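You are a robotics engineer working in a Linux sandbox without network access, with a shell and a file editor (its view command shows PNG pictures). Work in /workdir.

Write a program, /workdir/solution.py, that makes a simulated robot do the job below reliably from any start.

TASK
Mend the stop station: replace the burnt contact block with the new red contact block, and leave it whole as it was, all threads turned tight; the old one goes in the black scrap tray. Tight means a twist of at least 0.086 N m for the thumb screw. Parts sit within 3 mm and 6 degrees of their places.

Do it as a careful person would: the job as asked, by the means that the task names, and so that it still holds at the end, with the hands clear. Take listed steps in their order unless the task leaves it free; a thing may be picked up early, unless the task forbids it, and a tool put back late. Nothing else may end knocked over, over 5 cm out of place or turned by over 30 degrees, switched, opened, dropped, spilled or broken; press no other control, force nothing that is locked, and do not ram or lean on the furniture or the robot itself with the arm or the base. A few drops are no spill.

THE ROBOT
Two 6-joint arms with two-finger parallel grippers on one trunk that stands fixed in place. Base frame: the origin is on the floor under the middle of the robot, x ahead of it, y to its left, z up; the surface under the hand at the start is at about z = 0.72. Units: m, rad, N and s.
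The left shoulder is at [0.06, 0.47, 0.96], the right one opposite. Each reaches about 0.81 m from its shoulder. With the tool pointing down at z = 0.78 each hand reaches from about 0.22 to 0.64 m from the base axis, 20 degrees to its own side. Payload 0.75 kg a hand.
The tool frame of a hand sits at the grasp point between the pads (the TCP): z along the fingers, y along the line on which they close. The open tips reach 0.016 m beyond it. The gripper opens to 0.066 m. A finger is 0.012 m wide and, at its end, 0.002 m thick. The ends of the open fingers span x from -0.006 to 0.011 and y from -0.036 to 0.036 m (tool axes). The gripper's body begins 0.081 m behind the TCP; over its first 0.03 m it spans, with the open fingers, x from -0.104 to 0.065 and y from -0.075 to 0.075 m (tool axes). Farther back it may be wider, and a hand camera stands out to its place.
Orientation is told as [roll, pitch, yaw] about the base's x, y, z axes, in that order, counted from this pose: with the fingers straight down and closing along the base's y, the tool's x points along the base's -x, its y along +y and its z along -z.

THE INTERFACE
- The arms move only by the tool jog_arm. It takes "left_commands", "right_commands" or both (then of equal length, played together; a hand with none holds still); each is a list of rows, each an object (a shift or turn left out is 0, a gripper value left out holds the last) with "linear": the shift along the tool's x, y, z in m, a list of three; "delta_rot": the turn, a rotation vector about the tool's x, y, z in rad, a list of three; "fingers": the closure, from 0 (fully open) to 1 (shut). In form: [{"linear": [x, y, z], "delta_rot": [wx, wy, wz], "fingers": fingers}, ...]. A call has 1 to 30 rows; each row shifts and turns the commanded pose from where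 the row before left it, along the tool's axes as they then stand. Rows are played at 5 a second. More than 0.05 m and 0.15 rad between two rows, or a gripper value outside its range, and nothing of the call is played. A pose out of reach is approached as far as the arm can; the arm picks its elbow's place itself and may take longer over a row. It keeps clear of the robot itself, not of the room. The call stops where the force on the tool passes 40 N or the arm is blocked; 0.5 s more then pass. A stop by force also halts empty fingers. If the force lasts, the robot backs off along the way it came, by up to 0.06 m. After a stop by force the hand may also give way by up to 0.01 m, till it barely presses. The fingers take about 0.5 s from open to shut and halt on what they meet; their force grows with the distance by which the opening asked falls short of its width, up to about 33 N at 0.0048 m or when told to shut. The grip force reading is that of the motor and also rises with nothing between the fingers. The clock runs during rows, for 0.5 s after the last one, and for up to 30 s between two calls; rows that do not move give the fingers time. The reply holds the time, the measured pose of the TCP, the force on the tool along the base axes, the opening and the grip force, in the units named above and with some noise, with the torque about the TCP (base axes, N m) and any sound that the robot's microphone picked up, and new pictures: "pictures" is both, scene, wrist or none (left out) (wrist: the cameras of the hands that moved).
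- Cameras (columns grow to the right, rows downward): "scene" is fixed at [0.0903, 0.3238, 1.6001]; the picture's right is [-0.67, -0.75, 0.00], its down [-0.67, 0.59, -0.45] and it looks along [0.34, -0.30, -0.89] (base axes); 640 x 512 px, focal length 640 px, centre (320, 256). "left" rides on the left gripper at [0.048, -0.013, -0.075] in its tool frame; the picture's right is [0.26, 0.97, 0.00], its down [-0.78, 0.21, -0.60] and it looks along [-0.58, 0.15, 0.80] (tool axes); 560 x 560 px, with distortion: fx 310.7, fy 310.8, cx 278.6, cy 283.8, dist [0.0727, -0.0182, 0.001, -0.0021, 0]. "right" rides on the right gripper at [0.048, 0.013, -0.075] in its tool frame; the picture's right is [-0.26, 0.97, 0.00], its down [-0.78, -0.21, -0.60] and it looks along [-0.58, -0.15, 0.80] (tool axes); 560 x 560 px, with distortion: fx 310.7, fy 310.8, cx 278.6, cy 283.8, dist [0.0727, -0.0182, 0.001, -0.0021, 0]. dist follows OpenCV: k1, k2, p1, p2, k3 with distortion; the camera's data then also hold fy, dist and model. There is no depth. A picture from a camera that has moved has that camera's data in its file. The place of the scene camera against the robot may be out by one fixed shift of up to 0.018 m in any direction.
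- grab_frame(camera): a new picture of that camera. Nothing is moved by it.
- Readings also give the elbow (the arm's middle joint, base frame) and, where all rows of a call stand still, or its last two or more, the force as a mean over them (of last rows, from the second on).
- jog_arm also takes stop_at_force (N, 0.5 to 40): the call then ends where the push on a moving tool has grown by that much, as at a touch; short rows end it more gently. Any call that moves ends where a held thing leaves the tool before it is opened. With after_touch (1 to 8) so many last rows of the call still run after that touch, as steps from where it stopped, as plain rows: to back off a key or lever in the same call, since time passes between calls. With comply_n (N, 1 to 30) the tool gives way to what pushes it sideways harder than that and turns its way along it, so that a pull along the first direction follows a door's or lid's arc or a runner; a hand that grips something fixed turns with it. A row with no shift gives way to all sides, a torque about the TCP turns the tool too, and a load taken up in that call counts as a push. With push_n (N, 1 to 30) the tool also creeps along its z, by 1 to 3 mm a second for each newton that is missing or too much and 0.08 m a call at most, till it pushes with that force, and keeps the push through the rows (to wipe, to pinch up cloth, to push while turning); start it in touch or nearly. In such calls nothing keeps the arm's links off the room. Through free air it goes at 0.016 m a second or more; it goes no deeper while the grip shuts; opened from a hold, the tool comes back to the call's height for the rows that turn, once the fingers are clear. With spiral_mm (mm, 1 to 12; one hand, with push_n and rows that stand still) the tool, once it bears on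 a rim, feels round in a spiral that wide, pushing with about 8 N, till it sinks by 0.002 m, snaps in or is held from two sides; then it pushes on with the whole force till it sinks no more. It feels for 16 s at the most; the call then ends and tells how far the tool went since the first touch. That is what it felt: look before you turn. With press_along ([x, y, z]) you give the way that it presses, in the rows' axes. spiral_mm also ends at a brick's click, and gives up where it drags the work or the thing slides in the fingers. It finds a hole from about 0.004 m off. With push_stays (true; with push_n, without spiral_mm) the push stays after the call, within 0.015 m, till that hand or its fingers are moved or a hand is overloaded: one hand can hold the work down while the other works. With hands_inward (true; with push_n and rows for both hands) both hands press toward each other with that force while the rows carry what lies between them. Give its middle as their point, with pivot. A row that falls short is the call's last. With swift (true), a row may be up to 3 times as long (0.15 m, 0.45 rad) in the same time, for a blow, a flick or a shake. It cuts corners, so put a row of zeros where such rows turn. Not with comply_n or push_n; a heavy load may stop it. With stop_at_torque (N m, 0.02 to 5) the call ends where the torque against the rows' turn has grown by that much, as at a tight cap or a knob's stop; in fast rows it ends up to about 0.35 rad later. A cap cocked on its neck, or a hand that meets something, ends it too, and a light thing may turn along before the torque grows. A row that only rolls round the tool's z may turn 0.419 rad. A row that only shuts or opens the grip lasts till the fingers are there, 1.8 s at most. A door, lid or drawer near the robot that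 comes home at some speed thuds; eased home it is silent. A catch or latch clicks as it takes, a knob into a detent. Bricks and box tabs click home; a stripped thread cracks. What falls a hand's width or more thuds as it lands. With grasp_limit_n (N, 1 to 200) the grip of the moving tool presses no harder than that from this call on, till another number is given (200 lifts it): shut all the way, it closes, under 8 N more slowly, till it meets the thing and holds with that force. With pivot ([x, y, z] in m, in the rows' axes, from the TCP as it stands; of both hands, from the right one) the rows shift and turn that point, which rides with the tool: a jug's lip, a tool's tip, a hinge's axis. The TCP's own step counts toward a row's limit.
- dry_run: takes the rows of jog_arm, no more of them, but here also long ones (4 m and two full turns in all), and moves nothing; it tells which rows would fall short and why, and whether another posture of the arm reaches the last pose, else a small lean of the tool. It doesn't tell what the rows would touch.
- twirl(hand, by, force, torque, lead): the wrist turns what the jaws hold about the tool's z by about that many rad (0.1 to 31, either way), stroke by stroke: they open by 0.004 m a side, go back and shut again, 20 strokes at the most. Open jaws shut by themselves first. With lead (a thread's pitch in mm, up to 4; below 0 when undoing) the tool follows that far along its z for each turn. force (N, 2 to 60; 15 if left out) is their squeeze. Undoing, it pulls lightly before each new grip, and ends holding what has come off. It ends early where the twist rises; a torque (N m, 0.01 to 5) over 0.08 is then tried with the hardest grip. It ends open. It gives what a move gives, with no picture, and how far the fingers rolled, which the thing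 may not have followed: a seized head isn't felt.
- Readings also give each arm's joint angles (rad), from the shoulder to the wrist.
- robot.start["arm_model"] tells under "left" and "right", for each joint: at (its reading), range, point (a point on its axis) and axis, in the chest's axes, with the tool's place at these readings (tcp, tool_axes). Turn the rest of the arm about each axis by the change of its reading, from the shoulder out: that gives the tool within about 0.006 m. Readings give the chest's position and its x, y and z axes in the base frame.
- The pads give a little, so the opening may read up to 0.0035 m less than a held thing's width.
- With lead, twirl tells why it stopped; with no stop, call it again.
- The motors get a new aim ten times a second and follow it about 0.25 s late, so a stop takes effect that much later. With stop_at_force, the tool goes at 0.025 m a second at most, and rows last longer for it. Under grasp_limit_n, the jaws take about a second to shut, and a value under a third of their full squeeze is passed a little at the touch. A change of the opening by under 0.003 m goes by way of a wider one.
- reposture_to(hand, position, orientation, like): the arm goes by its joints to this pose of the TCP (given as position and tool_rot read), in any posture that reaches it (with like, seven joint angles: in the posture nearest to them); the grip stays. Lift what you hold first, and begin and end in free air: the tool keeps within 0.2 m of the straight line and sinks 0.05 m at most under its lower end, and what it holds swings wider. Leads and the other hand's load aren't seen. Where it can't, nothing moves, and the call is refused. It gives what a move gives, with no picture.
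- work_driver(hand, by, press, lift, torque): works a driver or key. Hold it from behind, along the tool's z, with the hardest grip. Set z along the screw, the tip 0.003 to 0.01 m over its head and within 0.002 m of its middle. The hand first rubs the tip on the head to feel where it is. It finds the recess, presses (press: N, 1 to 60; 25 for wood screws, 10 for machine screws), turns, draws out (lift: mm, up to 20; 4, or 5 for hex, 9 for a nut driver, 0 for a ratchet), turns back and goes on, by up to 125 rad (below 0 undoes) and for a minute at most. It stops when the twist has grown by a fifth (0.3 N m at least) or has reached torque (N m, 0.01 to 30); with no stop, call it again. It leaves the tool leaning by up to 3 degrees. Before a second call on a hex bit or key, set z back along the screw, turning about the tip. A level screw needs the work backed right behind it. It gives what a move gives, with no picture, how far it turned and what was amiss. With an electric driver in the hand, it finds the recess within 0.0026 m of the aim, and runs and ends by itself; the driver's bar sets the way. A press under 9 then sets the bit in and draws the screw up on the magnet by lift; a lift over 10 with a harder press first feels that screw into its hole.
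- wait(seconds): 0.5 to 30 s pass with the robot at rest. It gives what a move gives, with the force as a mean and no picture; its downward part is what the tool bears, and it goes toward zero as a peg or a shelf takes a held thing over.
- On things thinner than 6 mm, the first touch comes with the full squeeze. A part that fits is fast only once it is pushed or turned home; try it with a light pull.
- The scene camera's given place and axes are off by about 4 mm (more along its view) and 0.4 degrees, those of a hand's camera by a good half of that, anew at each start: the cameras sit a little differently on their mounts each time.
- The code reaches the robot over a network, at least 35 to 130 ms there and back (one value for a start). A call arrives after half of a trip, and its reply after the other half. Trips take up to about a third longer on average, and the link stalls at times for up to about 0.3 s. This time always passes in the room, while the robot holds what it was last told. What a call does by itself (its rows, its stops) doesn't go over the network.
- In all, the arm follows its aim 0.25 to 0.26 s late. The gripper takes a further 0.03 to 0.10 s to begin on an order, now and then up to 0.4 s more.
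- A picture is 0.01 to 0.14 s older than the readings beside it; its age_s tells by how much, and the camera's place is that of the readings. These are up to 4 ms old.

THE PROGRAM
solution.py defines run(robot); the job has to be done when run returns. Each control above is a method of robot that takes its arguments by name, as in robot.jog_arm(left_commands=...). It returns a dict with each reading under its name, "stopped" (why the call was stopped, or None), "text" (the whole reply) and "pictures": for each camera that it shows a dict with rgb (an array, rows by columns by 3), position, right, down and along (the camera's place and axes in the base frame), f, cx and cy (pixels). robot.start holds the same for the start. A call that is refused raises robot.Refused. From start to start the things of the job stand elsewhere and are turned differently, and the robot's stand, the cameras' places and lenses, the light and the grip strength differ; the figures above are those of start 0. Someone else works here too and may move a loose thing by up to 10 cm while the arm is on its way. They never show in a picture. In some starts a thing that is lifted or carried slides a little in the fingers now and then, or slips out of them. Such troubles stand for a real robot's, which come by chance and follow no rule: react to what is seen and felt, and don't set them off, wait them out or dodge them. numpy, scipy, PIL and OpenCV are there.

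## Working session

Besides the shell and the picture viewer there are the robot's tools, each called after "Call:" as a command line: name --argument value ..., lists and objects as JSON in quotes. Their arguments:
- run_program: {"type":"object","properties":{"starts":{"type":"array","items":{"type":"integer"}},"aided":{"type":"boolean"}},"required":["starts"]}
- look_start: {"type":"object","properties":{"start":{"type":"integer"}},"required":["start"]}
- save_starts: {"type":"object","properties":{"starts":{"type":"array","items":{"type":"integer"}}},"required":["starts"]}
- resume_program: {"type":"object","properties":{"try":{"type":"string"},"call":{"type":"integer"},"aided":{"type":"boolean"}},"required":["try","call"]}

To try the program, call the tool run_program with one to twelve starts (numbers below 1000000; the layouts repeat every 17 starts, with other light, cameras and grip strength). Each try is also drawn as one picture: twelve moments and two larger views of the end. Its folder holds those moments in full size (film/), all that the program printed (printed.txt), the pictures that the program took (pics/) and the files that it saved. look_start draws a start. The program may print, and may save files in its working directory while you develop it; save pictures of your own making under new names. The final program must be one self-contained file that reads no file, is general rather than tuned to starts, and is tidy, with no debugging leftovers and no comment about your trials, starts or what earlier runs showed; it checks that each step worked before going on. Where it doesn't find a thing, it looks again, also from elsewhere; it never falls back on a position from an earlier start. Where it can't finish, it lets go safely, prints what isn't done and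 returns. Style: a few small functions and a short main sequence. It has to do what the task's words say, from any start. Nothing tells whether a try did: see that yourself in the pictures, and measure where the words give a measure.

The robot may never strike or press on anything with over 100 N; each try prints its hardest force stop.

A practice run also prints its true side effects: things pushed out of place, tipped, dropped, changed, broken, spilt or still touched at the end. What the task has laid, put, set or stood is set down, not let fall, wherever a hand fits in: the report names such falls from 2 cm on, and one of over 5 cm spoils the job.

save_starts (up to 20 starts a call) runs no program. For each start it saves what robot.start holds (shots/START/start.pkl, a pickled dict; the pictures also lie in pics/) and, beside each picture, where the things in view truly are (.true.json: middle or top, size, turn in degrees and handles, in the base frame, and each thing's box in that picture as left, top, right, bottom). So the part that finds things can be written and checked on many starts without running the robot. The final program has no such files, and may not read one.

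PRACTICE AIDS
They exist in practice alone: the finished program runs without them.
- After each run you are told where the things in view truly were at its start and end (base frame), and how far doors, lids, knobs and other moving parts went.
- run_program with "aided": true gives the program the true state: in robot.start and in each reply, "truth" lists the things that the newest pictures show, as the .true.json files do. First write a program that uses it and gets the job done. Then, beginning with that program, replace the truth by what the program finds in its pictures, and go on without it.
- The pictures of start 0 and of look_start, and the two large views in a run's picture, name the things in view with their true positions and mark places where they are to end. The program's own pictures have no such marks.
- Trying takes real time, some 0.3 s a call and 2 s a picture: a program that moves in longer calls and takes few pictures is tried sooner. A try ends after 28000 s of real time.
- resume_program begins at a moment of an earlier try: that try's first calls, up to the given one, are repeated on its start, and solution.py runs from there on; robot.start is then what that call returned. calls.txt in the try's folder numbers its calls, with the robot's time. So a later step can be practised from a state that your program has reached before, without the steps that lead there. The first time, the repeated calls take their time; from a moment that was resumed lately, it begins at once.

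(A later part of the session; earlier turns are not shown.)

View /workdir/runs/067_start1074/film.png

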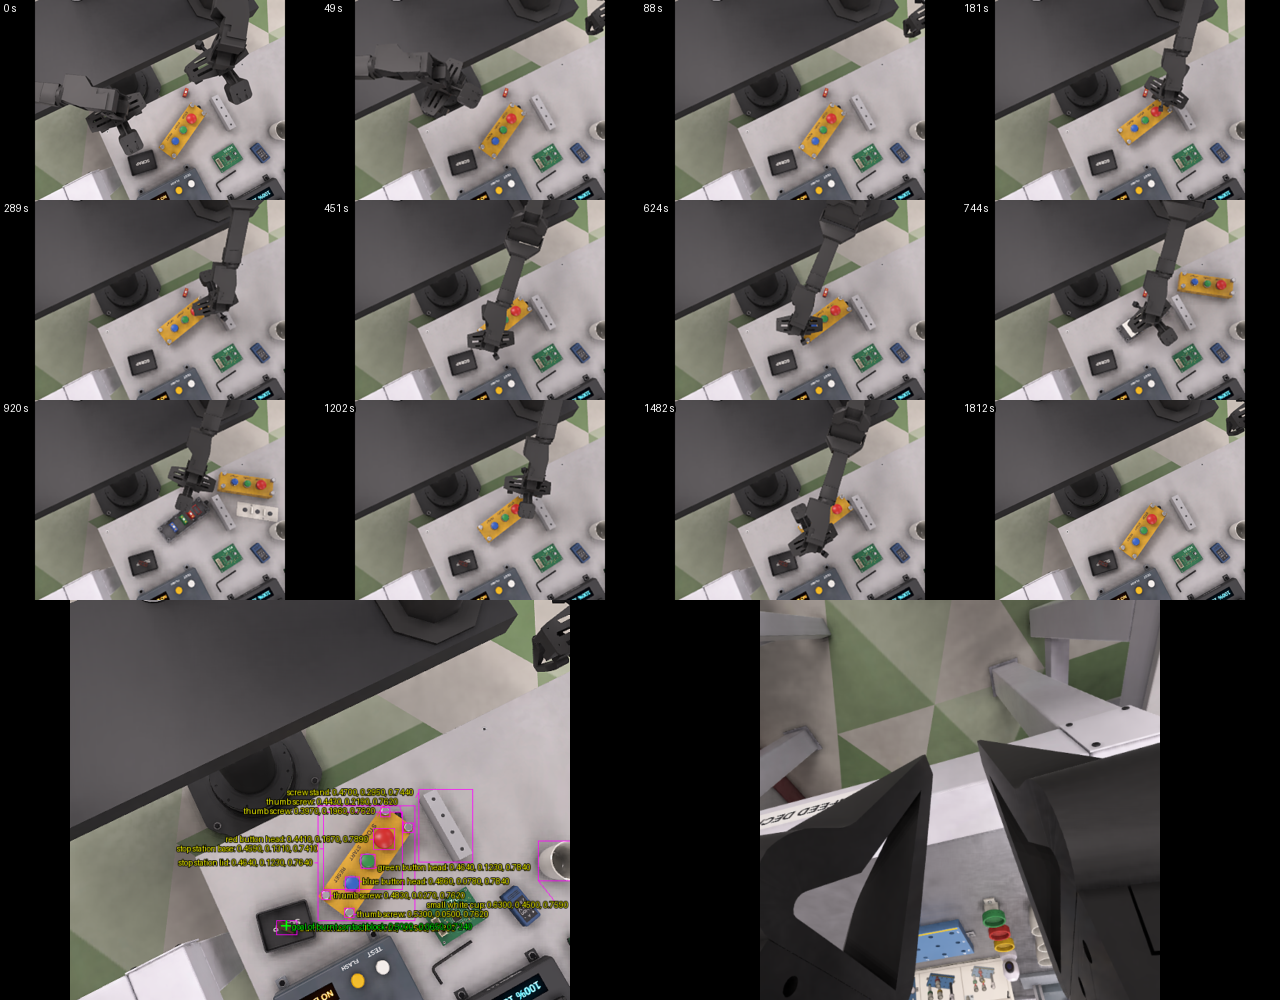

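View /workdir/runs/067_start1075/film.png

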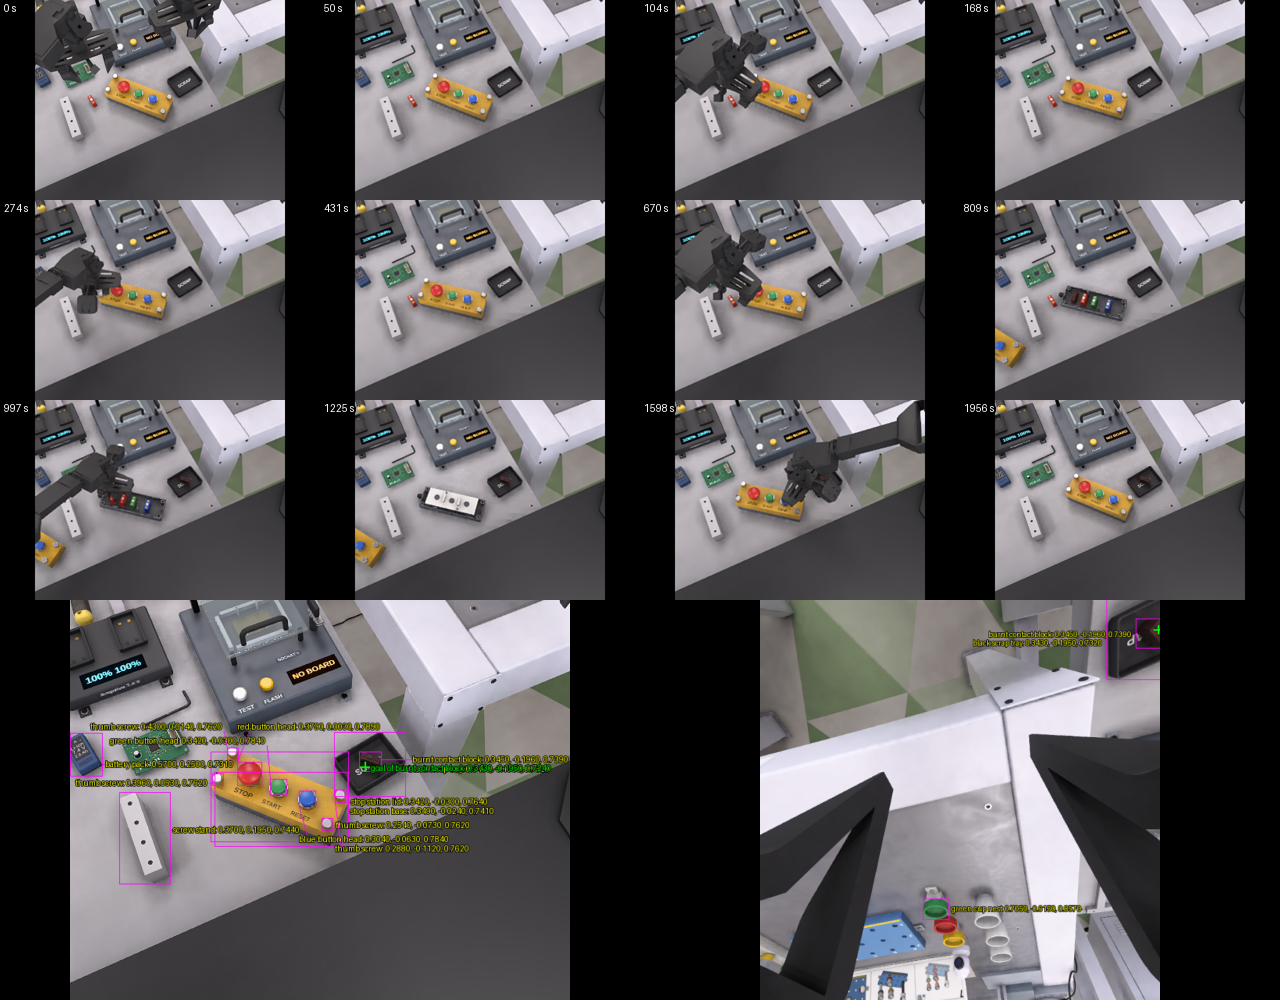

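```bash
cd /workdir; ls runs/067_start1075 | head; head -c 1500 runs/067_start1075/calls.txt; echo; grep -n "left the tool" runs/067_start107[45]/calls.txt | cut -c1-400; cat dev/e_hand.py
```

```text
calls.txt
film
film.png
pics
printed.txt
solution.py
1 4.2 s jog_arm
2 7.0 s jog_arm
3 7.0 s grab_frame
4 10.1 s jog_arm
5 16.7 s jog_arm
6 22.9 s jog_arm
7 23.8 s jog_arm
8 28.2 s jog_arm
9 29.1 s jog_arm
10 33.2 s jog_arm
11 34.1 s jog_arm
12 36.9 s jog_arm
13 37.9 s jog_arm
14 40.2 s jog_arm
15 41.2 s jog_arm
16 42.1 s jog_arm
17 44.9 s jog_arm
18 50.1 s jog_arm
19 54.1 s jog_arm
20 55.1 s jog_arm
21 57.1 s jog_arm
22 58.1 s jog_arm
23 61.9 s jog_arm
24 62.9 s jog_arm
25 65.6 s jog_arm
26 66.6 s jog_arm
27 69.6 s jog_arm
28 70.6 s jog_arm
29 72.5 s jog_arm
30 77.5 s jog_arm
31 77.6 s grab_frame
32 82.0 s jog_arm
33 83.0 s jog_arm
34 86.4 s jog_arm
35 86.5 s grab_frame
36 89.0 s jog_arm
37 90.0 s jog_arm
38 92.2 s jog_arm
39 93.6 s jog_arm
40 94.6 s jog_arm
41 96.8 s jog_arm
42 97.8 s jog_arm
43 99.4 s jog_arm
44 100.4 s jog_arm
45 102.6 s jog_arm
46 103.6 s jog_arm
47 104.4 s jog_arm
48 108.0 s jog_arm
49 113.1 s jog_arm
50 114.1 s jog_arm
51 119.5 s jog_arm
52 126.1 s jog_arm
53 127.7 s jog_arm
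54 128.7 s jog_arm
55 129.4 s jog_arm
56 130.4 s jog_arm
57 131.4 s jog_arm
58 133.7 s jog_arm
59 134.7 s jog_arm
60 136.8 s jog_arm
61 137.5 s jog_arm
62 139.1 s jog_arm
63 139.9 s jog_arm
64 141.1 s jog_arm
65 141.9 s jog_arm
66 142.8 s jog_arm
67 144.0 s jog_arm
68 147.3 s jog_arm
69 148.7 s jog_arm
70 149.9 s jog_arm
71 151.5 s jog_arm
72 152.5 s jog_arm
73 155.1 s jog_arm
74 156.1 s jog_arm
75 158.1 s jog_arm
76 158.9 s jog_arm
77 161.1 s jog_arm
78 163.2 s jog_arm
79 168.4 s jog_arm
80 173.4 s jog_arm
81 174.3 s jog_arm
82 175.


# ---------------------------------------------------------------- handling things

CARRY = 0.075                       # height of a carried thing's underside over the table
OFF_PAD = pose(p=[-3 * MM, 0, 0])   # from the middle of the pads to the tool's frame
HEAD_TOP, HEAD_GRIP, HEAD_OPEN = 72, 79, 0.025
PITCH, TRAVEL, STROKE = 0.8, 5, 5.5
TIGHT = 0.086                       # the twist, N m, from which a screw counts as tight


def approach(hand, thing, local, heights):
    """Brings the tool, or its load, down by steps (mm) to a pose in a thing's frame, measuring the thing at each."""
    for height in heights:
        target = thing.place @ raised(local, height * MM) @ inv(hand.hold)
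        hand.settle(hand.drawn_in(target) if height > 15 else target, (0.6 + height / 25) * MM, (6 + height / 3) * MM)
        if height == 0:
            hand.relax()
        view = look(hand, thing, 0.03 * (height > 40))
    return view


def handiest(hand, groups, tool_for, station):
    """From the first group with a choice in reach, the one that keeps the gripper's broad side nearest the station."""
    def cost(choice):
        tool = tool_for(choice)
        roll = wrap(yaw_of(tool) - hand.bearing(tool[:3, 3]))
        return np.linalg.norm((apply(tool, [-0.1, 0, 0]) - station.place[:3, 3])[:2]) + 0.04 * abs(roll)

    for spare, group in product((8 * MM, 1 * MM), groups):
        choices = [c for c in group if all(hand.reaches(hand.farther(tool_for(c), by)) for by in (spare, -spare))]
        if choices:
            return min(choices, key=cost)
    return None


def grip_on(hand, thing, station):
    """The tool's pose in a thing's frame at which the hand can grip it, as squarely as it may; or None."""
    def grip(yaw, lean, righted):
        tilt = rot(righted * difference(inv(thing.place) @ thing.level, np.eye(4))[3:])
        return pose(tilt, [0, 0, thing.height * MM]) @ upright([0, 0, 0], yaw) @ pose(rot([0, lean * DEG, 0])) @ OFF_PAD

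    groups = ([grip(yaw, sign * lean, righted) for yaw in thing.yaws for sign in (1, -1)]
              for lean in thing.leans for righted in (0, 0.35, 0.7, 1)[:4 if thing.askew else 1])
    return handiest(hand, groups, lambda grip: thing.place @ grip, station)


def landing(hand, place, station, leans=(0,)):
    """The pose in which the hand can set its load down on a place, tipping it as little as it may."""
    groups = ([turned(place, flip) @ pose(rot([sign * lean * DEG, 0, 0]))
               for flip in np.arange(len(hand.load.yaws)) * np.pi for sign in (1, -1)] for lean in leans)
    choice = handiest(hand, groups, lambda choice: choice @ inv(hand.hold), station)
    if choice is None:
        raise Trouble(f'the place for the {hand.load.name} is out of reach')
    return choice


def grasp(hand, thing, grip, guide):
    """Shuts the fingers on a thing, steering by a guide: the thing itself, or what it sits in."""
    if grip is None:
        raise Trouble(f'the {thing.name} is out of reach')
    inside = inv(guide.place) @ thing.place
    above = thing.place @ raised(grip, 0.05)
    hand.hover(above, max(above[2, 3], CLEAR))
    hand.fingers(thing.opening)
    approach(hand, guide, inside @ grip, (45, 20, 0))
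    thing.place = guide.place @ inside
    hand.fingers(0, thing.squeeze)
    if abs(hand.gap - thing.width) > 3 * MM:
        raise Trouble(f'the fingers missed the {thing.name}')
    hand.span = hand.gap


def carry_height(hand):
    """The height of the tool at which its load clears the things on the table."""
    return hand.pose[2, 3] + TABLE + CARRY - apply(hand.pose @ hand.hold, hand.load.points)[:, 2].min()


def lift(hand, thing):
    hand.load, hand.hold = thing, inv(hand.pose) @ thing.place
    hand.rise(hand.pose[2, 3] + 0.015, 0.003)
    hand.rise(carry_height(hand), 0.012)
    picture(hand)


def carry(hand, place):
    hand.hover(place @ inv(hand.hold), carry_height(hand))


def release(hand, rest):
    """Opens the fingers and draws them up; the load then rests with its frame this high over the table."""
    thing = hand.load
    thing.place, thing.rest = hand.pose @ hand.hold, rest
    hand.load, hand.hold = None, np.eye(4)
    hand.fingers(max(thing.opening, hand.span + 8 * MM))
    hand.rise(hand.pose[2, 3] + 0.035, 0.007)


def let_go(hand):
    """Releases a load that may come to lie anyhow."""
    hand.load.sure, hand.load.fallen = False, True
    release(hand, -hand.load.points[:, 2].min())


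def set_down(hand, place, floor=0):
    """Lowers the load until a floor (so high over the table) bears it, and lets go."""
    thing = hand.load
    place = raised(place, TABLE + floor - apply(place, thing.points)[:, 2].min())
    carry(hand, place)
    hand.move(raised(place, 0.012) @ inv(hand.hold), 0.012)
    hand.move(raised(place, 0.001) @ inv(hand.hold), 0.003)
    hand.press(4)
    if (hand.pose @ hand.hold)[2, 3] > place[2, 3] + 7 * MM:
        raise Trouble(f'the {thing.name} met something on its way down')
    release(hand, floor - thing.points[:, 2].min())
    thing.fallen = False


def push_home(hand, base, seat, mouth, force, snaps=False):
    """Steps the load down into a seat, which begins to guide it at the height of its mouth (mm), and lets go."""
    def over_seat(level):
        return raised(base.place @ seat, level * MM) @ inv(hand.hold)

    def height():
        return (hand.pose - over_seat(0))[2, 3] / MM

    def home():
        return 'snap' in hand.heard if snaps else height() < mouth / 2

    def sinks_to(level):
        if hand.upthrust < 24:
            hand.move(over_seat(level), 0.001)
        return 'snap' in hand.heard or height() < level + 2.5

    hand.heard = ''
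    hand.settle(over_seat(mouth + 4), 0.5 * MM, 0.004)
    if all(any(sinks_to(level) for _ in range(4)) for level in np.arange(mouth + 2.5, -0.6, -1.5)) or home():
        hand.press(force)
    if not home():
        free = height() + 2
        for _ in range(10):                             # the push is eased off by steps, as the load may yet slip in
            if not home() and height() < free:
                hand.move(raised(hand.pose, 2.5 * MM), 0.001)
        if not home():
            raise Trouble(f'the {hand.load.name} jams on its way in')
        hand.press(force)
    release(hand, seat[2, 3])


def hangs_on(hand, base, seat):
    """Whether the base has come up with the block that the hand carries."""
    share, place = fit(picture(hand), base.shape, hand.pose @ hand.hold @ inv(seat), LOOSE)
    return share > 0.55 and place[2, 3] > TABLE + CARRY / 2


def seated(thing, base):
    """Whether the lid or the plate sits flat on the base."""
    miss = difference(thing.place, base.place)
    return np.linalg.norm(miss[:2]) < 0.02 and abs(miss[2]) < 3 * MM and np.linalg.norm(miss[3:5]) < 2 * DEG


def rust_in(view, tray):
    """How much (square mm) of the tray's inside shows the colour of the burnt block."""
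    inside = np.dstack(np.meshgrid(np.arange(-44, 45), np.arange(-32, 33), [18])) * MM
    rust, shows = view.sample(view.layer('rust'), apply(tray.place, inside))
    return ((rust > 40) & shows).sum()


def leaning_in(hand, base, seat):
    """A pose in the base's frame with the fingertips on the blue block, a bent wrist, and room over a seat."""
    def cost(tool):
        pressed = raised(base.place @ tool, -5 * MM)
        if not hand.reaches(pressed):
            return np.inf
        joints = hand.joints_for(pressed)
        apart = abs(apply(inv(seat) @ tool, np.vstack([RAIL, PADDLE])))[:, None, :2] - [[0.08, 0.022], [0.028, 0.104]]
        room = np.linalg.norm(np.maximum(apart, 0), axis=2).min()
        return 0.03 * abs(joints[3]) - 0.15 * min(joints[4], 0.5) - 2 * min(room, 0.035)

    turns = [rot([0, 0, yaw * DEG]) @ rot([0, -lean * DEG, 0]) @ DOWN @ rot([0, 0, roll * DEG])
             for roll in (0, 45, -45) for lean in (45, 38, 31) for yaw in range(135, 226, 15)]
    return min((pose(R, np.array([51, -10, 32]) * MM - R @ [7.5 * MM, 0, 16.4 * MM]) for R in turns), key=cost)


def hold_down(hand, base, seat):
    """Presses the base to the table with shut fingers, so that the other hand can pull a block from a seat."""
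    place, local = base.place, leaning_in(hand, base, seat)
    hand.other.park()
    hand.rise(HIGH, elbow=BENT)
    hand.move(hand.drawn_in(raised(base.place @ local, 0.16)))
    approach(hand, base, local, (70,))
    hand.fingers(0)
    approach(hand, base, local, (25, 7))
    for height in (4, 1.5, -0.5):
        hand.move(raised(base.place @ local, height * MM), 0.002)
    hand.press(8, push_stays=True)
    if hand.pose[2, 3] < (base.place @ local)[2, 3] - 6 * MM:
        raise Trouble('the fingers slid off the blue block')
    hand.state, base.place = 'pressing', place


def screw_rise(hand, lid, screw):
    """How far (mm) a screw's head stands over the lid: the height at which its far rim shows against the yellow."""
    inward = np.arctan2(-screw[1] / 26, -screw[0] / 95)
    tools = [upright(np.r_[screw, 105] * MM, inward + turn * DEG) @ pose(p=[0.012, 0, 0]) for turn in (0, 35, -35)]
    local = next((tool for tool in tools if hand.reaches(hand.drawn_in(lid.place @ tool))), tools[0])
    hand.hover(lid.place @ local)
    hand.fingers(OPEN)
    hand.settle(hand.drawn_in(lid.place @ local), 3 * MM, 0.02)
    view = look(hand, lid, 0.03)
    away = np.array(screw) * MM - apply(inv(lid.place), view.camera[:3, 3])[:2]
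    a, rises = np.meshgrid(np.arctan2(away[1], away[0]) + np.linspace(-0.8, 0.8, 21), np.arange(-3, 15, 0.25))
    inner, outer = (view.sample(view.layer('yellow'), apply(lid.place, MM * np.dstack(
        [screw[0] + r * np.cos(a), screw[1] + r * np.sin(a), HEAD_TOP + rises])))[0] for r in (7.4, 8.6))
    return rises[(outer - inner).mean(1).argmax(), 0]


def over_screw(hand, lid, screw, height, way):
    """The tool over a screw, its wrist wound up for a stroke (way 1 tightens, -1 undoes)."""
    point = lid.at(*screw, height)
    return upright(point, hand.bearing(point) + way * STROKE / 2)


def reach_screw(hand, lid, screw, way):
    hand.hover(over_screw(hand, lid, screw, HEAD_GRIP, way))
    hand.fingers(HEAD_OPEN)
    hand.settle(over_screw(hand, lid, screw, HEAD_GRIP + 22, way), 1.5 * MM, 0.02)


def stroke(hand, lid, screw, rise, rows, squeeze=30, **stop):
    """Grips a screw's head, rolls, lets go and winds back. Gives the screw's new rise, and whether it resisted."""
    look(hand, lid)
    target = upright(lid.at(*screw, HEAD_GRIP + rise), yaw_of(hand.pose))
    if not hand.near(target, 1.5 * MM):
        hand.settle(target, 0.9 * MM)
        hand.relax()
    before, angle = hand.joints[5], sum(row['delta_rot'][2] for row in rows)
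    stopped = hand.jog([grip_row(0)] + rows + [STILL], grasp_limit_n=squeeze, **stop)['stopped']
    if stopped:
        hand.lead, angle = np.zeros(6), abs(hand.joints[5] - before)
    if not 0.012 < hand.gap < 0.018 or (stopped and 'torque' not in stopped):
        raise Trouble('the fingers lost the screw')
    hand.play([grip_row(HEAD_OPEN), STILL, STILL] + roll_rows(-angle))
    return np.clip(rise - PITCH * angle / (2 * np.pi), 0, TRAVEL), bool(stopped)


def pull_tight(hand, lid, screw, rise):
    """Turns a screw that resists on till the fingers slip. Gives whether it then bears the twist asked for."""
    def resists():
        return stroke(hand, lid, screw, rise, roll_rows(0.035) * 14, stop_at_torque=1.1 * TIGHT)[1]

    if not resists():
        return False
    stroke(hand, lid, screw, rise, roll_rows(0.15) * 6)
    return resists()
```

```bash
cd /workdir; cat runs/067_start1075/printed.txt | head; ls runs/067_start1075/pics | wc -l; ls runs/067_start1075/pics | grep png | tr '\n' ' ' | cut -c1-6000; echo; cat tmp/sheet.py; ls runs | tail -100 | tr '\n' ' '
```

```text
Trouble: the lid is not where it was
Trouble: the left hand was stopped in row 2 (left hand): the held thing left the tool; the commanded pose is now the measured one
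Done.
380
000_left.png 000_right.png 000_scene.png 004_scene.png 010_left.png 013_left.png 015_left.png 018_left.png 021_left.png 027_right.png 030_right.png 032_right.png 035_right.png 038_right.png 042_scene.png 044_left.png 047_scene.png 049_right.png 053_left.png 055_left.png 058_left.png 060_left.png 066_right.png 075_left.png 078_left.png 086_left.png 095_left.png 1007_left.png 1014_left.png 1018_left.png 1028_left.png 1042_left.png 1047_left.png 1049_left.png 104_right.png 1057_left.png 1065_left.png 111_left.png 118_left.png 126_left.png 130_left.png 139_left.png 142_left.png 153_left.png 163_left.png 171_left.png 181_left.png 187_left.png 197_left.png 203_left.png 207_left.png 210_left.png 214_left.png 224_left.png 228_left.png 235_left.png 248_left.png 256_right.png 261_right.png 269_right.png 272_right.png 275_right.png 279_right.png 282_right.png 286_right.png 291_right.png 299_right.png 304_right.png 309_right.png 317_right.png 320_right.png 329_right.png 333_right.png 336_right.png 345_right.png 349_right.png 356_right.png 361_left.png 363_left.png 365_left.png 368_left.png 372_right.png 380_left.png 382_left.png 391_left.png 395_left.png 398_scene.png 405_left.png 412_left.png 414_left.png 421_left.png 426_left.png 435_left.png 444_left.png 451_right.png 456_right.png 458_right.png 469_left.png 471_left.png 478_left.png 484_left.png 495_left.png 502_right.png 510_right.png 513_right.png 517_right.png 519_right.png 526_right.png 536_left.png 541_left.png 548_left.png 552_left.png 554_left.png 556_left.png 558_left.png 560_left.png 582_left.png 584_left.png 587_left.png 591_left.png 596_left.png 600_left.png 612_right.png 618_left.png 622_left.png 630_left.png 635_left.png 644_left.png 649_left.png 651_left.png 659_left.png 663_left.png 669_left.png 673_left.png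 692_left.png 699_left.png 702_left.png 706_left.png 710_left.png 714_left.png 736_left.png 741_left.png 746_left.png 755_left.png 761_left.png 766_left.png 770_left.png 778_left.png 781_left.png 784_left.png 787_left.png 790_left.png 793_left.png 801_left.png 807_left.png 813_left.png 820_left.png 825_left.png 828_left.png 831_left.png 836_left.png 840_left.png 847_left.png 850_left.png 853_left.png 856_left.png 864_left.png 871_right.png 876_right.png 884_right.png 889_right.png 892_right.png 897_right.png 900_right.png 906_right.png 909_right.png 913_right.png 916_right.png 919_right.png 926_right.png 935_left.png 940_left.png 949_left.png 957_left.png 968_left.png 971_left.png 979_left.png 986_left.png 993_left.png 998_left.png 

import glob,os,cv2,numpy as np,sys
run,a,b=sys.argv[1],int(sys.argv[2]),int(sys.argv[3]); S=int(sys.argv[4]) if len(sys.argv)>4 else 200; C=1600//S
num=lambda p:int(os.path.basename(p).split('_')[0])
fs=[f for f in sorted(glob.glob(f'runs/{run}/pics/*.png'),key=num) if a<=num(f)<=b]
tiles=[]
for f in fs:
    im=cv2.resize(cv2.imread(f),(S,S),interpolation=cv2.INTER_AREA); cv2.putText(im,os.path.basename(f)[:5],(3,16),0,.55,(0,0,255),2); tiles.append(im)
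while len(tiles)%C: tiles.append(tiles[0]*0)
cv2.imwrite('tmp/m.png',np.vstack([np.hstack(tiles[i:i+C]) for i in range(0,len(tiles),C)])); print(len(fs))
047_start359 047_start360 047_start362 047_start363 047_start364 047_start365 047_start366 047_start367 047_start370 047_start371 047_start372 048_start362 049_start1003 049_start1004 049_start1005 049_start1006 049_start1007 049_start1008 049_start1009 049_start1010 049_start1011 049_start1012 049_start1013 049_start1014 050_start1004 050_start1007 050_start1008 051_start1006 051_start1007 052_start1004 052_start1006 052_start1007 052_start1010 053_start1015 053_start1016 053_start1017 053_start1018 053_start1019 053_start1020 053_start1021 053_start1022 053_start1023 053_start1024 053_start1025 053_start1026 054_start1015 056_start1021 057_start1015 057_start1019 057_start1021 057_start1023 057_start1024 057_start1032 057_start1038 057_start1040 058_start1023 059_start1023 060_start1054 060_start1055 060_start1056 060_start1057 060_start1058 060_start1059 060_start1060 060_start1061 060_start1062 060_start1063 060_start1064 060_start1066 061_start1057 061_start1066 061_start344 061_start353 062_start1032 062_start1038 062_start1066 062_start350 063_start1032 063_start1038 063_start1066 063_start350 064_start1066 065_start1007 065_start1010 065_start1066 065_start350 066_start1007 066_start350 067_start1067 067_start1068 067_start1069 067_start1070 067_start1071 067_start1072 067_start1073 067_start1074 067_start1075 067_start1076 067_start1077 067_start1078 
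```

```bash
cd /workdir; cat dev/c_arm.py; cat dev/dbg.py
```

```text
# ---------------------------------------------------------------- moving

JOINTS = [0, 1, 3, 4, 5, 6]
STICK = np.array([2.5, 29, 7, 2.6, 2.8, 2.8]) * 1e-3        # by how much a joint's aim must lead before it moves
MISREAD = np.array([1.2, 0.5, 0.7, 3, 1.7, 2]) * DEG        # by how much a joint's reading is usually off
RAIL, PADDLE = box(20, 80, -91, -89), box(22, 28, -111, -81, -82)       # the gripper's wide parts, in the tool frame
TRUNK_FRONT, TRUNK_TOP = 0.19, 0.875
OPEN, FULL = 0.066, 200
BENT = 0.9                                                  # with a straighter elbow, friction reads as a large force
STILL = {'linear': [0, 0, 0]}
CLEAR, HIGH = TABLE + 0.125, TABLE + 0.25                   # heights over the things at hand, and over the furniture
EYES = [(0.08, 0, 0.33), (0.22, 0.08, 0.36), (0, -0.08, 0.33), (0.14, -0.03, 0.24), (0.03, 0.03, 0.23)]


def grip_row(gap):
    return {'fingers': float(np.clip(1 - gap / OPEN, 0, 1))}


def roll_rows(angle):
    n = int(abs(angle) / 0.41) + 1
    return [{'delta_rot': [0, 0, angle / n]}] * n


class Hand:
    """One arm. Its poses are true ones: its joints' readings are corrected by what its camera has shown."""

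    def __init__(self, robot, side):
        self.robot, self.side, self.other = robot, side, None
        model, chest = robot.start['arm_model'][side], np.array(robot.start['chest position'])
        self.zero, self.limits = np.array(model['at'])[JOINTS], np.array(model['range'])[JOINTS]
        self.points, self.axes = np.array(model['point'])[JOINTS] + chest, np.array(model['axis'])[JOINTS]
        self.axes /= np.linalg.norm(self.axes, axis=1)[:, None]
        self.home = pose(Rotation.from_matrix(np.array(model['tool_axes']).T).as_matrix(), model['tcp'] + chest)
        self.limits += np.outer([0.05, 0.025, 0.25, 0.05, 0.05, 0.05], [1, -1])
        self.limits[3], self.limits[4, 0] = (-1.6, 1.6), 0.25               # a straight wrist would flip over
        self.shoulder, self.offsets, self.lead = self.points[1], np.zeros(6), np.zeros(6)
        self.load, self.hold, self.span, self.state, self.heard = None, np.eye(4), 0, 'busy', ''
        self.note(robot.start)
        self.mount = inv(self.pose) @ View(robot.start['pictures'][side]).camera

    def note(self, reply):
        """Takes in the readings of a reply."""
        turn = Rotation.from_euler('xyz', reply[self.side + '_tool_rot']).as_matrix()
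        read = pose(turn @ DOWN, reply[self.side + '_position'])
        self.joints = self.solve(read, np.array(reply[self.side + '_joint angles'])[JOINTS])
        self.gap, self.upthrust = reply[self.side + '_finger_gap'], reply[self.side + '_ft_force'][2]
        self.heard += str(reply.get('heard') or '')
        return reply

    @property
    def pose(self):
        return self.forward(self.joints + self.offsets)[0]

    def bearing(self, point):
        return np.arctan2(point[1] - self.shoulder[1], point[0] - self.shoulder[0])

    def distance(self, points):
        return np.linalg.norm(np.asarray(points)[..., :2] - self.shoulder[:2], axis=-1)

    def forward(self, joints):
        """The tool's pose at these joint angles, and its Jacobian."""
        T, axes, points = np.eye(4), [], []
        for R, axis, point in zip(rot(self.axes * (joints - self.zero)[:, None]), self.axes, self.points):
            axes.append(T[:3, :3] @ axis)
            points.append(apply(T, point))
            T = T @ pose(R, point - R @ point)
        T = T @ self.home
        return T, np.vstack([np.cross(axes, T[:3, 3] - points).T, np.transpose(axes)])

    def solve(self, target, joints):
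        for _ in range(25):
            T, J = self.forward(joints)
            miss = difference(target, T)
            if abs(miss).max() < 1e-6:
                break
            step = np.linalg.solve(J.T @ J + 1e-5 * np.eye(6), J.T @ miss)
            joints = joints + step / max(1, abs(step).max() / 0.4)
        return joints

    def joints_for(self, target):
        """The joint readings for a pose; None where it is out of reach. The wrist rolls as far as it may."""
        bearing = self.bearing(target[:3, 3])
        swing, roll = bearing * self.axes[0, 2], wrap(yaw_of(target) - bearing) * np.sign(self.axes[5, 2])
        true = self.solve(target, np.array([swing, 0.5, 1.4, 0, 1.2, roll]))
        joints = true - self.offsets
        joints[5] = np.clip(wrap(joints[5]), *self.limits[5])
        fits = ((joints >= self.limits[:, 0]) & (joints <= self.limits[:, 1])).all()
        return joints if fits and abs(difference(target, self.forward(true)[0])).max() < 1e-4 else None

    def reaches(self, target):
        """Whether a pose is in reach, with some roll to spare and the gripper clear of the trunk."""
        joints = self.joints_for(target)
        if joints is None or abs(joints[5]) > self.limits[5, 1] - 0.1:
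            return False
        body = apply(self.forward(joints)[0], np.vstack([RAIL, PADDLE * [0.7, 0.5, 1]]))
        return ((body[:, 0] > TRUNK_FRONT) | (body[:, 2] > TRUNK_TOP)).all()

    def farther(self, target, by):
        """A pose moved straight away from the shoulder."""
        return pose(p=rot([0, 0, self.bearing(target[:3, 3])]) @ [by, 0, 0]) @ target

    @property
    def lost(self):
        """Whether the fingers have come together since they took up their load."""
        return self.load is not None and abs(self.gap - self.span) > 4 * MM

    def jog(self, rows, **options):
        self.state = 'busy'
        return self.note(self.robot.jog_arm(**{self.side + '_commands': rows}, **options))

    def play(self, rows, **options):
        """Plays rows that must not be cut short."""
        for i in range(0, len(rows), 30):
            stopped = self.jog(rows[i:i + 30], **options)['stopped']
            if stopped:
                self.lead = np.zeros(6)
                raise Trouble(f'the {self.side} hand was {stopped}')

    def follow(self, path):
        """Plays a list of aims, the first of which is the present one."""
        steps = [inv(a) @ b for a, b in zip(path, path[1:])]
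        self.play([{'linear': T[:3, 3].tolist(), 'delta_rot': rotvec(T[:3, :3]).tolist()} for T in steps])

    def move(self, target, step=0.03):
        """Goes straight to a pose, leading each joint by as much as its friction holds it back."""
        goal = self.joints_for(target)
        if goal is None:
            raise Trouble(f'the {self.side} hand cannot reach {target[:3, 3].round(3)}')
        stick = STICK * [1, self.distance(apply(target, [0, 0, -0.12])), 1, 1, 1, 1]  # the shoulder's grows with reach
        aim = goal + stick * np.clip((goal - self.joints) / 1.5e-3, -1, 1)
        first, last = self.forward(self.joints + self.lead)[0], self.forward(aim)[0]
        turn = (aim[0] - self.joints[0]) * self.axes[0, 2] + (aim[5] - self.joints[5]) * self.axes[5, 2]
        turn += wrap(yaw_of(last) - yaw_of(first) - turn)
        rest = difference(last, turned(first, -turn))
        step *= min(1, goal[2] / 1.4, max(self.joints[2], 0.3) / 1.4)       # a stretched elbow has to turn faster
        n = int(max(np.linalg.norm(rest[:3]) / step, (abs(turn) + np.linalg.norm(rest[3:])) / 0.13)) + 1
        self.follow([nudged(turned(first, -turn * t), rest * t) for t in np.linspace(0, 1, n + 1)])
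        self.lead = np.clip(aim - self.joints, -stick, stick)
        if not self.near(target, 0.03):
            raise Trouble(f'the {self.side} hand fell short of {target[:3, 3].round(3)}')

    def near(self, target, slack):
        miss = difference(target, self.pose)
        return np.linalg.norm(miss[:3]) < slack and np.linalg.norm(miss[3:]) < slack / 0.07

    def settle(self, target, slack=0.7 * MM, step=0.007):
        """Moves to a pose and corrects until the readings agree with it, or the tool comes to rest on something."""
        for tries in range(6):
            if self.near(target, slack) or (tries and self.upthrust > 15):
                return
            self.move(target, step)

    def relax(self):
        """Takes the lead off the joints, so that they do not creep on."""
        self.follow([self.forward(self.joints + self.lead)[0], self.forward(self.joints)[0]])
        self.lead = np.zeros(6)

    def press(self, force, **options):
        """Creeps straight down until the tool, or what it holds, presses with this force."""
        self.play([STILL] * 10, push_n=force, press_along=(-self.pose[2, :3]).tolist(), **options)

    def drawn_in(self, target, elbow=0):
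        """The pose, drawn toward the shoulder till it is in reach with the elbow bent at least this far."""
        for by in np.arange(0, 0.3, 5 * MM):
            joints = self.joints_for(self.farther(target, -by))
            if joints is not None and joints[2] > elbow:
                return self.farther(target, -by)
        return target

    def rise(self, z, step=0.03, elbow=0):
        if self.pose[2, 3] < z - 5 * MM:
            self.move(self.drawn_in(raised(self.pose, z - self.pose[2, 3]), elbow), step)

    def hover(self, target, z=CLEAR):
        """Goes up to a clear height, and across to over a pose."""
        self.other.park()
        self.rise(z)
        self.move(self.drawn_in(raised(target, z - target[2, 3])), 0.015 if self.load else 0.03)

    def overlook(self, point, eye=EYES[0]):
        """Goes to where the camera has a point in view; the eye is told as (back, aside, up) from the point."""
        self.other.park()
        back = max(min(eye[0], self.distance(point) - 0.2), 0.03)
        for more in np.arange(0, 0.4, 0.02):
            sight = rot([0, 0, self.bearing(point)]) @ [back + more, -eye[1], -eye[2]]
            lean = np.arctan2(np.hypot(*sight[:2]), eye[2]) - 19 * DEG
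            R = rot([0, 0, np.arctan2(sight[1], sight[0])]) @ rot([0, -lean, 0]) @ DOWN
            target = pose(R, np.r_[point[:2], TABLE] - sight - R @ self.mount[:3, 3])
            if self.reaches(target):
                break
        self.rise(CLEAR)
        self.move(target)

    def park(self):
        if self.state == 'busy':
            self.rise(CLEAR)
            self.rise(HIGH, elbow=BENT)
            self.move(upright([self.shoulder[0] + 0.27, self.shoulder[1], HIGH + 0.07], 0))
            self.state = 'parked'

    def fingers(self, gap, squeeze=FULL):
        self.play([grip_row(gap)], grasp_limit_n=squeeze)

    def view(self):
        """A new picture from the hand."""
        view = View(self.jog([STILL] * 2, pictures='wrist')['pictures'][self.side])
        view.camera = self.pose @ self.mount
        for hand in (self,) if self.other.state == 'parked' else (self, self.other):
            view.covers += [apply(inv(view.camera) @ hand.pose, body) for body in finger_bodies(hand.gap)]
        return view


import pickle, time, copy, traceback
np.set_printoptions(precision=3, suppress=True, linewidth=220)
LOG=[]; FITS=[]; STATES=[]; NOW={'t':0,'step':'','truth':{}}; OUT=open('log.txt','w'); T0=time.time()
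def say(*a): print('%6.1f'%NOW['t'],*a,file=OUT,flush=True)
def mmdeg(d): return np.round(np.array(d)*[1e3,1e3,1e3,57.3,57.3,57.3],1)
_note=Hand.note
def _n(self,reply):
    r=_note(self,reply); NOW['t']=reply['t']; self.reply=reply; NOW['gaps']=(reply['left_finger_gap'],reply['right_finger_gap'])
    if reply.get('heard') or reply.get('stopped'): say('    !',self.side,reply.get('heard') or '',(reply.get('stopped') or '')[:110])
    return r
Hand.note=_n
_view=Hand.view
def _v(self):
    v=_view(self); r=self.reply; pic=dict(r['pictures'][self.side]); pic['rgb']=cv2.imencode('.jpg',pic['rgb'],[1,95])[1].tobytes(); v.k=len(LOG)
    LOG.append(dict(side=self.side,pic=pic,camera=v.camera.copy(),covers=v.covers,mount=self.mount.copy(),gap=self.gap,t=r['t'],truth=r.get('truth'),tag=NOW['step'],joints=self.joints,offsets=self.offsets))
    NOW['truth']={t['name']:t for t in sorted(r.get('truth') or [],key=lambda t:-np.linalg.norm(np.array(t.get('centre') or t.get('top'))[:2]-self.pose[:2,3]))}
    return v
Hand.view=_v
TRUE={'lid':'stop station lid','new block':'red contact block','burnt block':'burnt contact block','tray':'black scrap tray','base':'stop station base'}
def tr(name):
    t=NOW['truth'].get(TRUE.get(name)) or next((t for n,t in NOW['truth'].items() if name in n),None)
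    s=NOW['truth'].get('thumb screw') if name=='lid' and t else None
    return '' if not t else 'true %s %s tilt %s'%(t.get('centre'),t.get('yaw'),t.get('tilt'))+(' screw %.0f'%((s['yaw']-t['yaw']+180)%360-180) if s else '')
_refit=refit
def refit(view,shape,place,spread):
    s,p=_refit(view,shape,place,spread); NOW['fit']=(s,mmdeg(difference(p,place))); FITS.append((getattr(view,'k',-1),shape,place,p,s,spread,len(view.covers))); return s,p
_look=look
def look(hand,thing,*a):
    NOW['fit']=(-1,0); old=thing.place
    try: return _look(hand,thing,*a)
    finally: say('  look',len(LOG)-1,hand.side[0],thing.name,'%.2f'%NOW['fit'][0],mmdeg(difference(thing.place,old)),'at',np.round(thing.place[:3,3],3),'%.0f'%np.degrees(yaw_of(thing.place)),tr(thing.name))
_check=check_load
def check_load(hand,view):
    NOW['fit']=(-1,0); load=hand.load; old=hand.hold
    try: return _check(hand,view)
    finally: say('  held',len(LOG)-1,hand.side[0],load.name,'%.2f'%NOW['fit'][0],mmdeg(difference(hand.hold,old)) if hand.hold is not old else 'kept','gap %.1f'%(hand.gap*1e3),tr(load.name))
_spot=spot
def spot(view,thing,*a):
    ok=_spot(view,thing,*a); say('  spot',getattr(view,'k','scene'),thing.name,ok,'' if not ok else (np.round(thing.place[:3,3],3),round(np.degrees(yaw_of(thing.place)))),tr(thing.name)); return ok
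def traced(f,fmt):
    def g(*a,**k):
        r=f(*a,**k); say('  '+f.__name__,fmt(r,*a)); return r
    return g
fit_joints=traced(fit_joints,lambda r,hands,*a:'%d %s %s'%(len(r),np.round(np.degrees(hands[0].offsets),1),np.round(np.degrees(hands[1].offsets),1)))
true_mount=traced(true_mount,lambda r,v,m,g:'%.2f %s'%(r[0],np.round((r[1]-m)[:3,3]*1e3,1)))
screw_rise=traced(screw_rise,lambda r,*a:'%s view %d'%(r,len(LOG)-1))
_stroke=stroke
def stroke(h,lid,screw,rise,rows,*a,**k):
    NOW['j']=None; r=_stroke(h,lid,screw,rise,rows,*a,**k); say('  stroke %.2f rolled %.2f rise %.2f %s'%(sum(x['delta_rot'][2] for x in rows),NOW['rolled'],r[0],'STOP'*r[1])); return r
cheapest=traced(cheapest,lambda r,p,c,a,n:'%s %s %.0f cost %.3f of %d'%(n,np.round(r[:2,3],3),np.degrees(yaw_of(r)),c[a].min(),a.sum()))
grasp=traced(grasp,lambda r,h,t,g,*a:'%s %s gap %.1f off %s lean %.0f'%(h.side,t.name,h.gap*1e3,mmdeg(difference(inv(t.place)@h.pose,g)),np.degrees(np.arccos(-g[2,2]))))
gone=traced(gone,lambda r,v,t:'%s %.2f'%(r,bare_table(v)[1][~t.beside(FIELD,0)].mean()))
rust_in=traced(rust_in,lambda r,*a:'%s view %d'%(r,len(LOG)-1))
_jog=Hand.jog
def _j(self,rows,**k):
    j=self.joints[5]; r=_jog(self,rows,**k)
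    if 'grasp_limit_n' in k: NOW['rolled']=abs(self.joints[5]-j)
    if 0: say('    twist',r[self.side+'_wrist_torque'],'gap %.1f grip %.0f'%(self.gap*1e3,r[self.side+'_gripper_force']))
    return r
Hand.jog=_j
pull_tight=traced(pull_tight,lambda r,*a:'%s'%r)
leaning_in=traced(leaning_in,lambda r,h,b,*a:'%s'%np.round(h.joints_for(b.place@r),2))
_press=Hand.press
def _p(self,f,**k):
    a=self.pose; _press(self,f,**k); say('  press',self.side,f,mmdeg(difference(self.pose,a)),self.reply[self.side+'_ft_force'],'z %.1f'%(((self.pose@self.hold)[2,3]-TABLE)*1e3))
Hand.press=_p
_move=Hand.move
def _m(self,target,step=.03):
    _move(self,target,step)
    if step<.0025: say('    move',mmdeg(difference(self.pose,target)),self.reply[self.side+'_ft_force'])
Hand.move=_m
_init=Trouble.__init__
def _t(self,*a): _init(self,*a); say('TROUBLE',*a,'| gaps',NOW.get('gaps'))
Trouble.__init__=_t
_insist=Job.insist
RESUME=None
def snapshot(job):
    d={k:v for k,v in vars(job).items() if k not in('hands','left','right')}
    things={k:dict(vars(v)) for k,v in d.items() if isinstance(v,Thing) and k!='station'}
    name=lambda t: next((k for k in things if d[k] is t),None)
    return copy.deepcopy(dict(things=things,station=name(job.station),on_table=[name(t) for t in job.on_table],rest={k:v for k,v in d.items() if not isinstance(v,Thing) and k!='on_table'},
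        hands=[dict(offsets=h.offsets,mount=h.mount,hold=h.hold,state=h.state,lead=h.lead,load=name(h.load)) for h in job.hands]))
def restore(job,s,reply):
    for k,v in s['things'].items(): vars(getattr(job,k)).update(v)
    vars(job).update(s['rest']); job.station=getattr(job,s['station']); job.on_table=[getattr(job,k) for k in s['on_table']]
    for h,v in zip(job.hands,s['hands']): vars(h).update(v); h.load=v['load'] and getattr(job,v['load']); h.note(reply)
def _i(self,step,*args):
    k=NOW['k']=NOW.get('k',-1)+1
    if RESUME:
        if k<RESUME[1]: return True
        if k==RESUME[1]: restore(self,dict(pickle.load(open(f'/workdir/runs/{RESUME[0]}/log.pkl','rb'))['states'])[k],NOW['resumed'])
    NOW['step']=step.__name__; say('STEP',k,step.__name__,[getattr(a,'name',a) for a in args],'real %.0f cpu %.0f'%(time.time()-T0,time.process_time())); STATES.append((k,snapshot(self)))
    return _insist(self,step,*args)
Job.insist=_i
_run=run
def run(robot):
    if RESUME: NOW['resumed']=robot.start; robot.start=pickle.load(open(f'/workdir/runs/{RESUME[0]}/log.pkl','rb'))['start']
    try: _run(robot)
    except Exception: say(traceback.format_exc()); print(traceback.format_exc()[-600:])
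    finally: say('END real %.0f cpu %.0f'%(time.time()-T0,time.process_time())); pickle.dump(dict(views=LOG,fits=FITS,states=STATES,start=robot.start),open('log.pkl','wb'))
DROPS={}; STOP=99
_play=Hand.play
def _pl(self,rows,**k):
    far=np.linalg.norm(np.sum([r.get('linear',[0,0,0]) for r in rows],0)[:2])
    key=self.load and (self.load.name,NOW['step'])
    if key in DROPS and DROPS[key] and far>.1 and len(rows)>6:
        n=max(1,min(int(len(rows)*DROPS[key].pop(0)),len(rows)-3)); rows=[dict(r) for r in rows[:n+2]]
        rows[n].update(grip_row(self.load.width+.008)); _play(self,rows); self.fingers(0); self.lead=np.zeros(6)
        raise Trouble('INJECTED drop of '+self.load.name)
    return _play(self,rows,**k)
Hand.play=_pl
_i2=Job.insist
def _i3(self,step,*a): return NOW.get('k',-1)+1<STOP and _i2(self,step,*a)
Job.insist=_i3
SLIPS={}
_lift=lift
def lift(hand,thing):
    _lift(hand,thing); key=(thing.name,NOW['step'])
    if SLIPS.get(key):
        SLIPS[key]-=1; hand.fingers(hand.gap+.008); hand.fingers(0); raise Trouble('INJECTED slip of '+thing.name)
```

```bash
cd /workdir; python3 tmp/sheet.py 067_start1075 355 745 200; cp tmp/m.png tmp/m1.png; sed -n 860,935p runs/067_start1075/calls.txt | tr '\n' ';'
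```

```text
66
860 1707.1 s jog_arm;861 1708.1 s jog_arm;862 1709.1 s jog_arm;863 1710.2 s jog_arm;864 1711.8 s jog_arm;865 1715.2 s jog_arm;866 1721.8 s jog_arm;867 1722.6 s jog_arm;868 1723.3 s jog_arm;869 1724.3 s jog_arm;870 1725.1 s jog_arm;871 1726.1 s jog_arm;872 1727.2 s jog_arm;873 1730.2 s jog_arm;874 1731.2 s jog_arm;875 1732.3 s jog_arm;876 1733.3 s jog_arm;877 1734.8 s jog_arm;878 1736.3 s jog_arm;879 1737.1 s jog_arm;880 1738.6 s jog_arm;881 1740.0 s jog_arm;882 1740.8 s jog_arm;883 1744.8 s jog_arm;884 1748.9 s jog_arm;885 1749.9 s jog_arm;886 1751.0 s jog_arm;887 1751.7 s jog_arm;888 1753.1 s jog_arm;889 1754.3 s jog_arm;890 1755.1 s jog_arm;891 1759.1 s jog_arm;892 1763.2 s jog_arm;893 1764.2 s jog_arm;894 1765.2 s jog_arm;895 1766.6 s jog_arm;896 1768.1 s jog_arm;897 1768.9 s jog_arm;898 1769.9 s jog_arm;899 1771.0 s jog_arm;900 1771.7 s jog_arm;901 1776.1 s jog_arm;902 1780.3 s jog_arm;903 1781.3 s jog_arm;904 1785.4 s jog_arm;905 1790.0 s jog_arm;906 1790.9 s jog_arm;907 1792.1 s jog_arm;908 1793.5 s jog_arm;909 1794.5 s jog_arm;910 1796.1 s jog_arm;911 1797.0 s jog_arm;912 1801.6 s jog_arm;913 1805.8 s jog_arm;914 1806.8 s jog_arm;915 1808.2 s jog_arm;916 1810.0 s jog_arm;917 1811.2 s jog_arm;918 1811.9 s jog_arm;919 1815.9 s jog_arm;920 1820.1 s jog_arm;921 1821.1 s jog_arm;922 1821.9 s jog_arm;923 1822.9 s jog_arm;924 1823.7 s jog_arm;925 1824.5 s jog_arm;926 1828.4 s jog_arm;927 1830.0 s jog_arm;928 1831.0 s jog_arm;929 1831.8 s jog_arm;930 1832.6 s jog_arm;931 1837.0 s jog_arm;932 1841.0 s jog_arm;933 1842.0 s jog_arm;934 1842.8 s jog_arm;935 1843.8 s jog_arm;
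```

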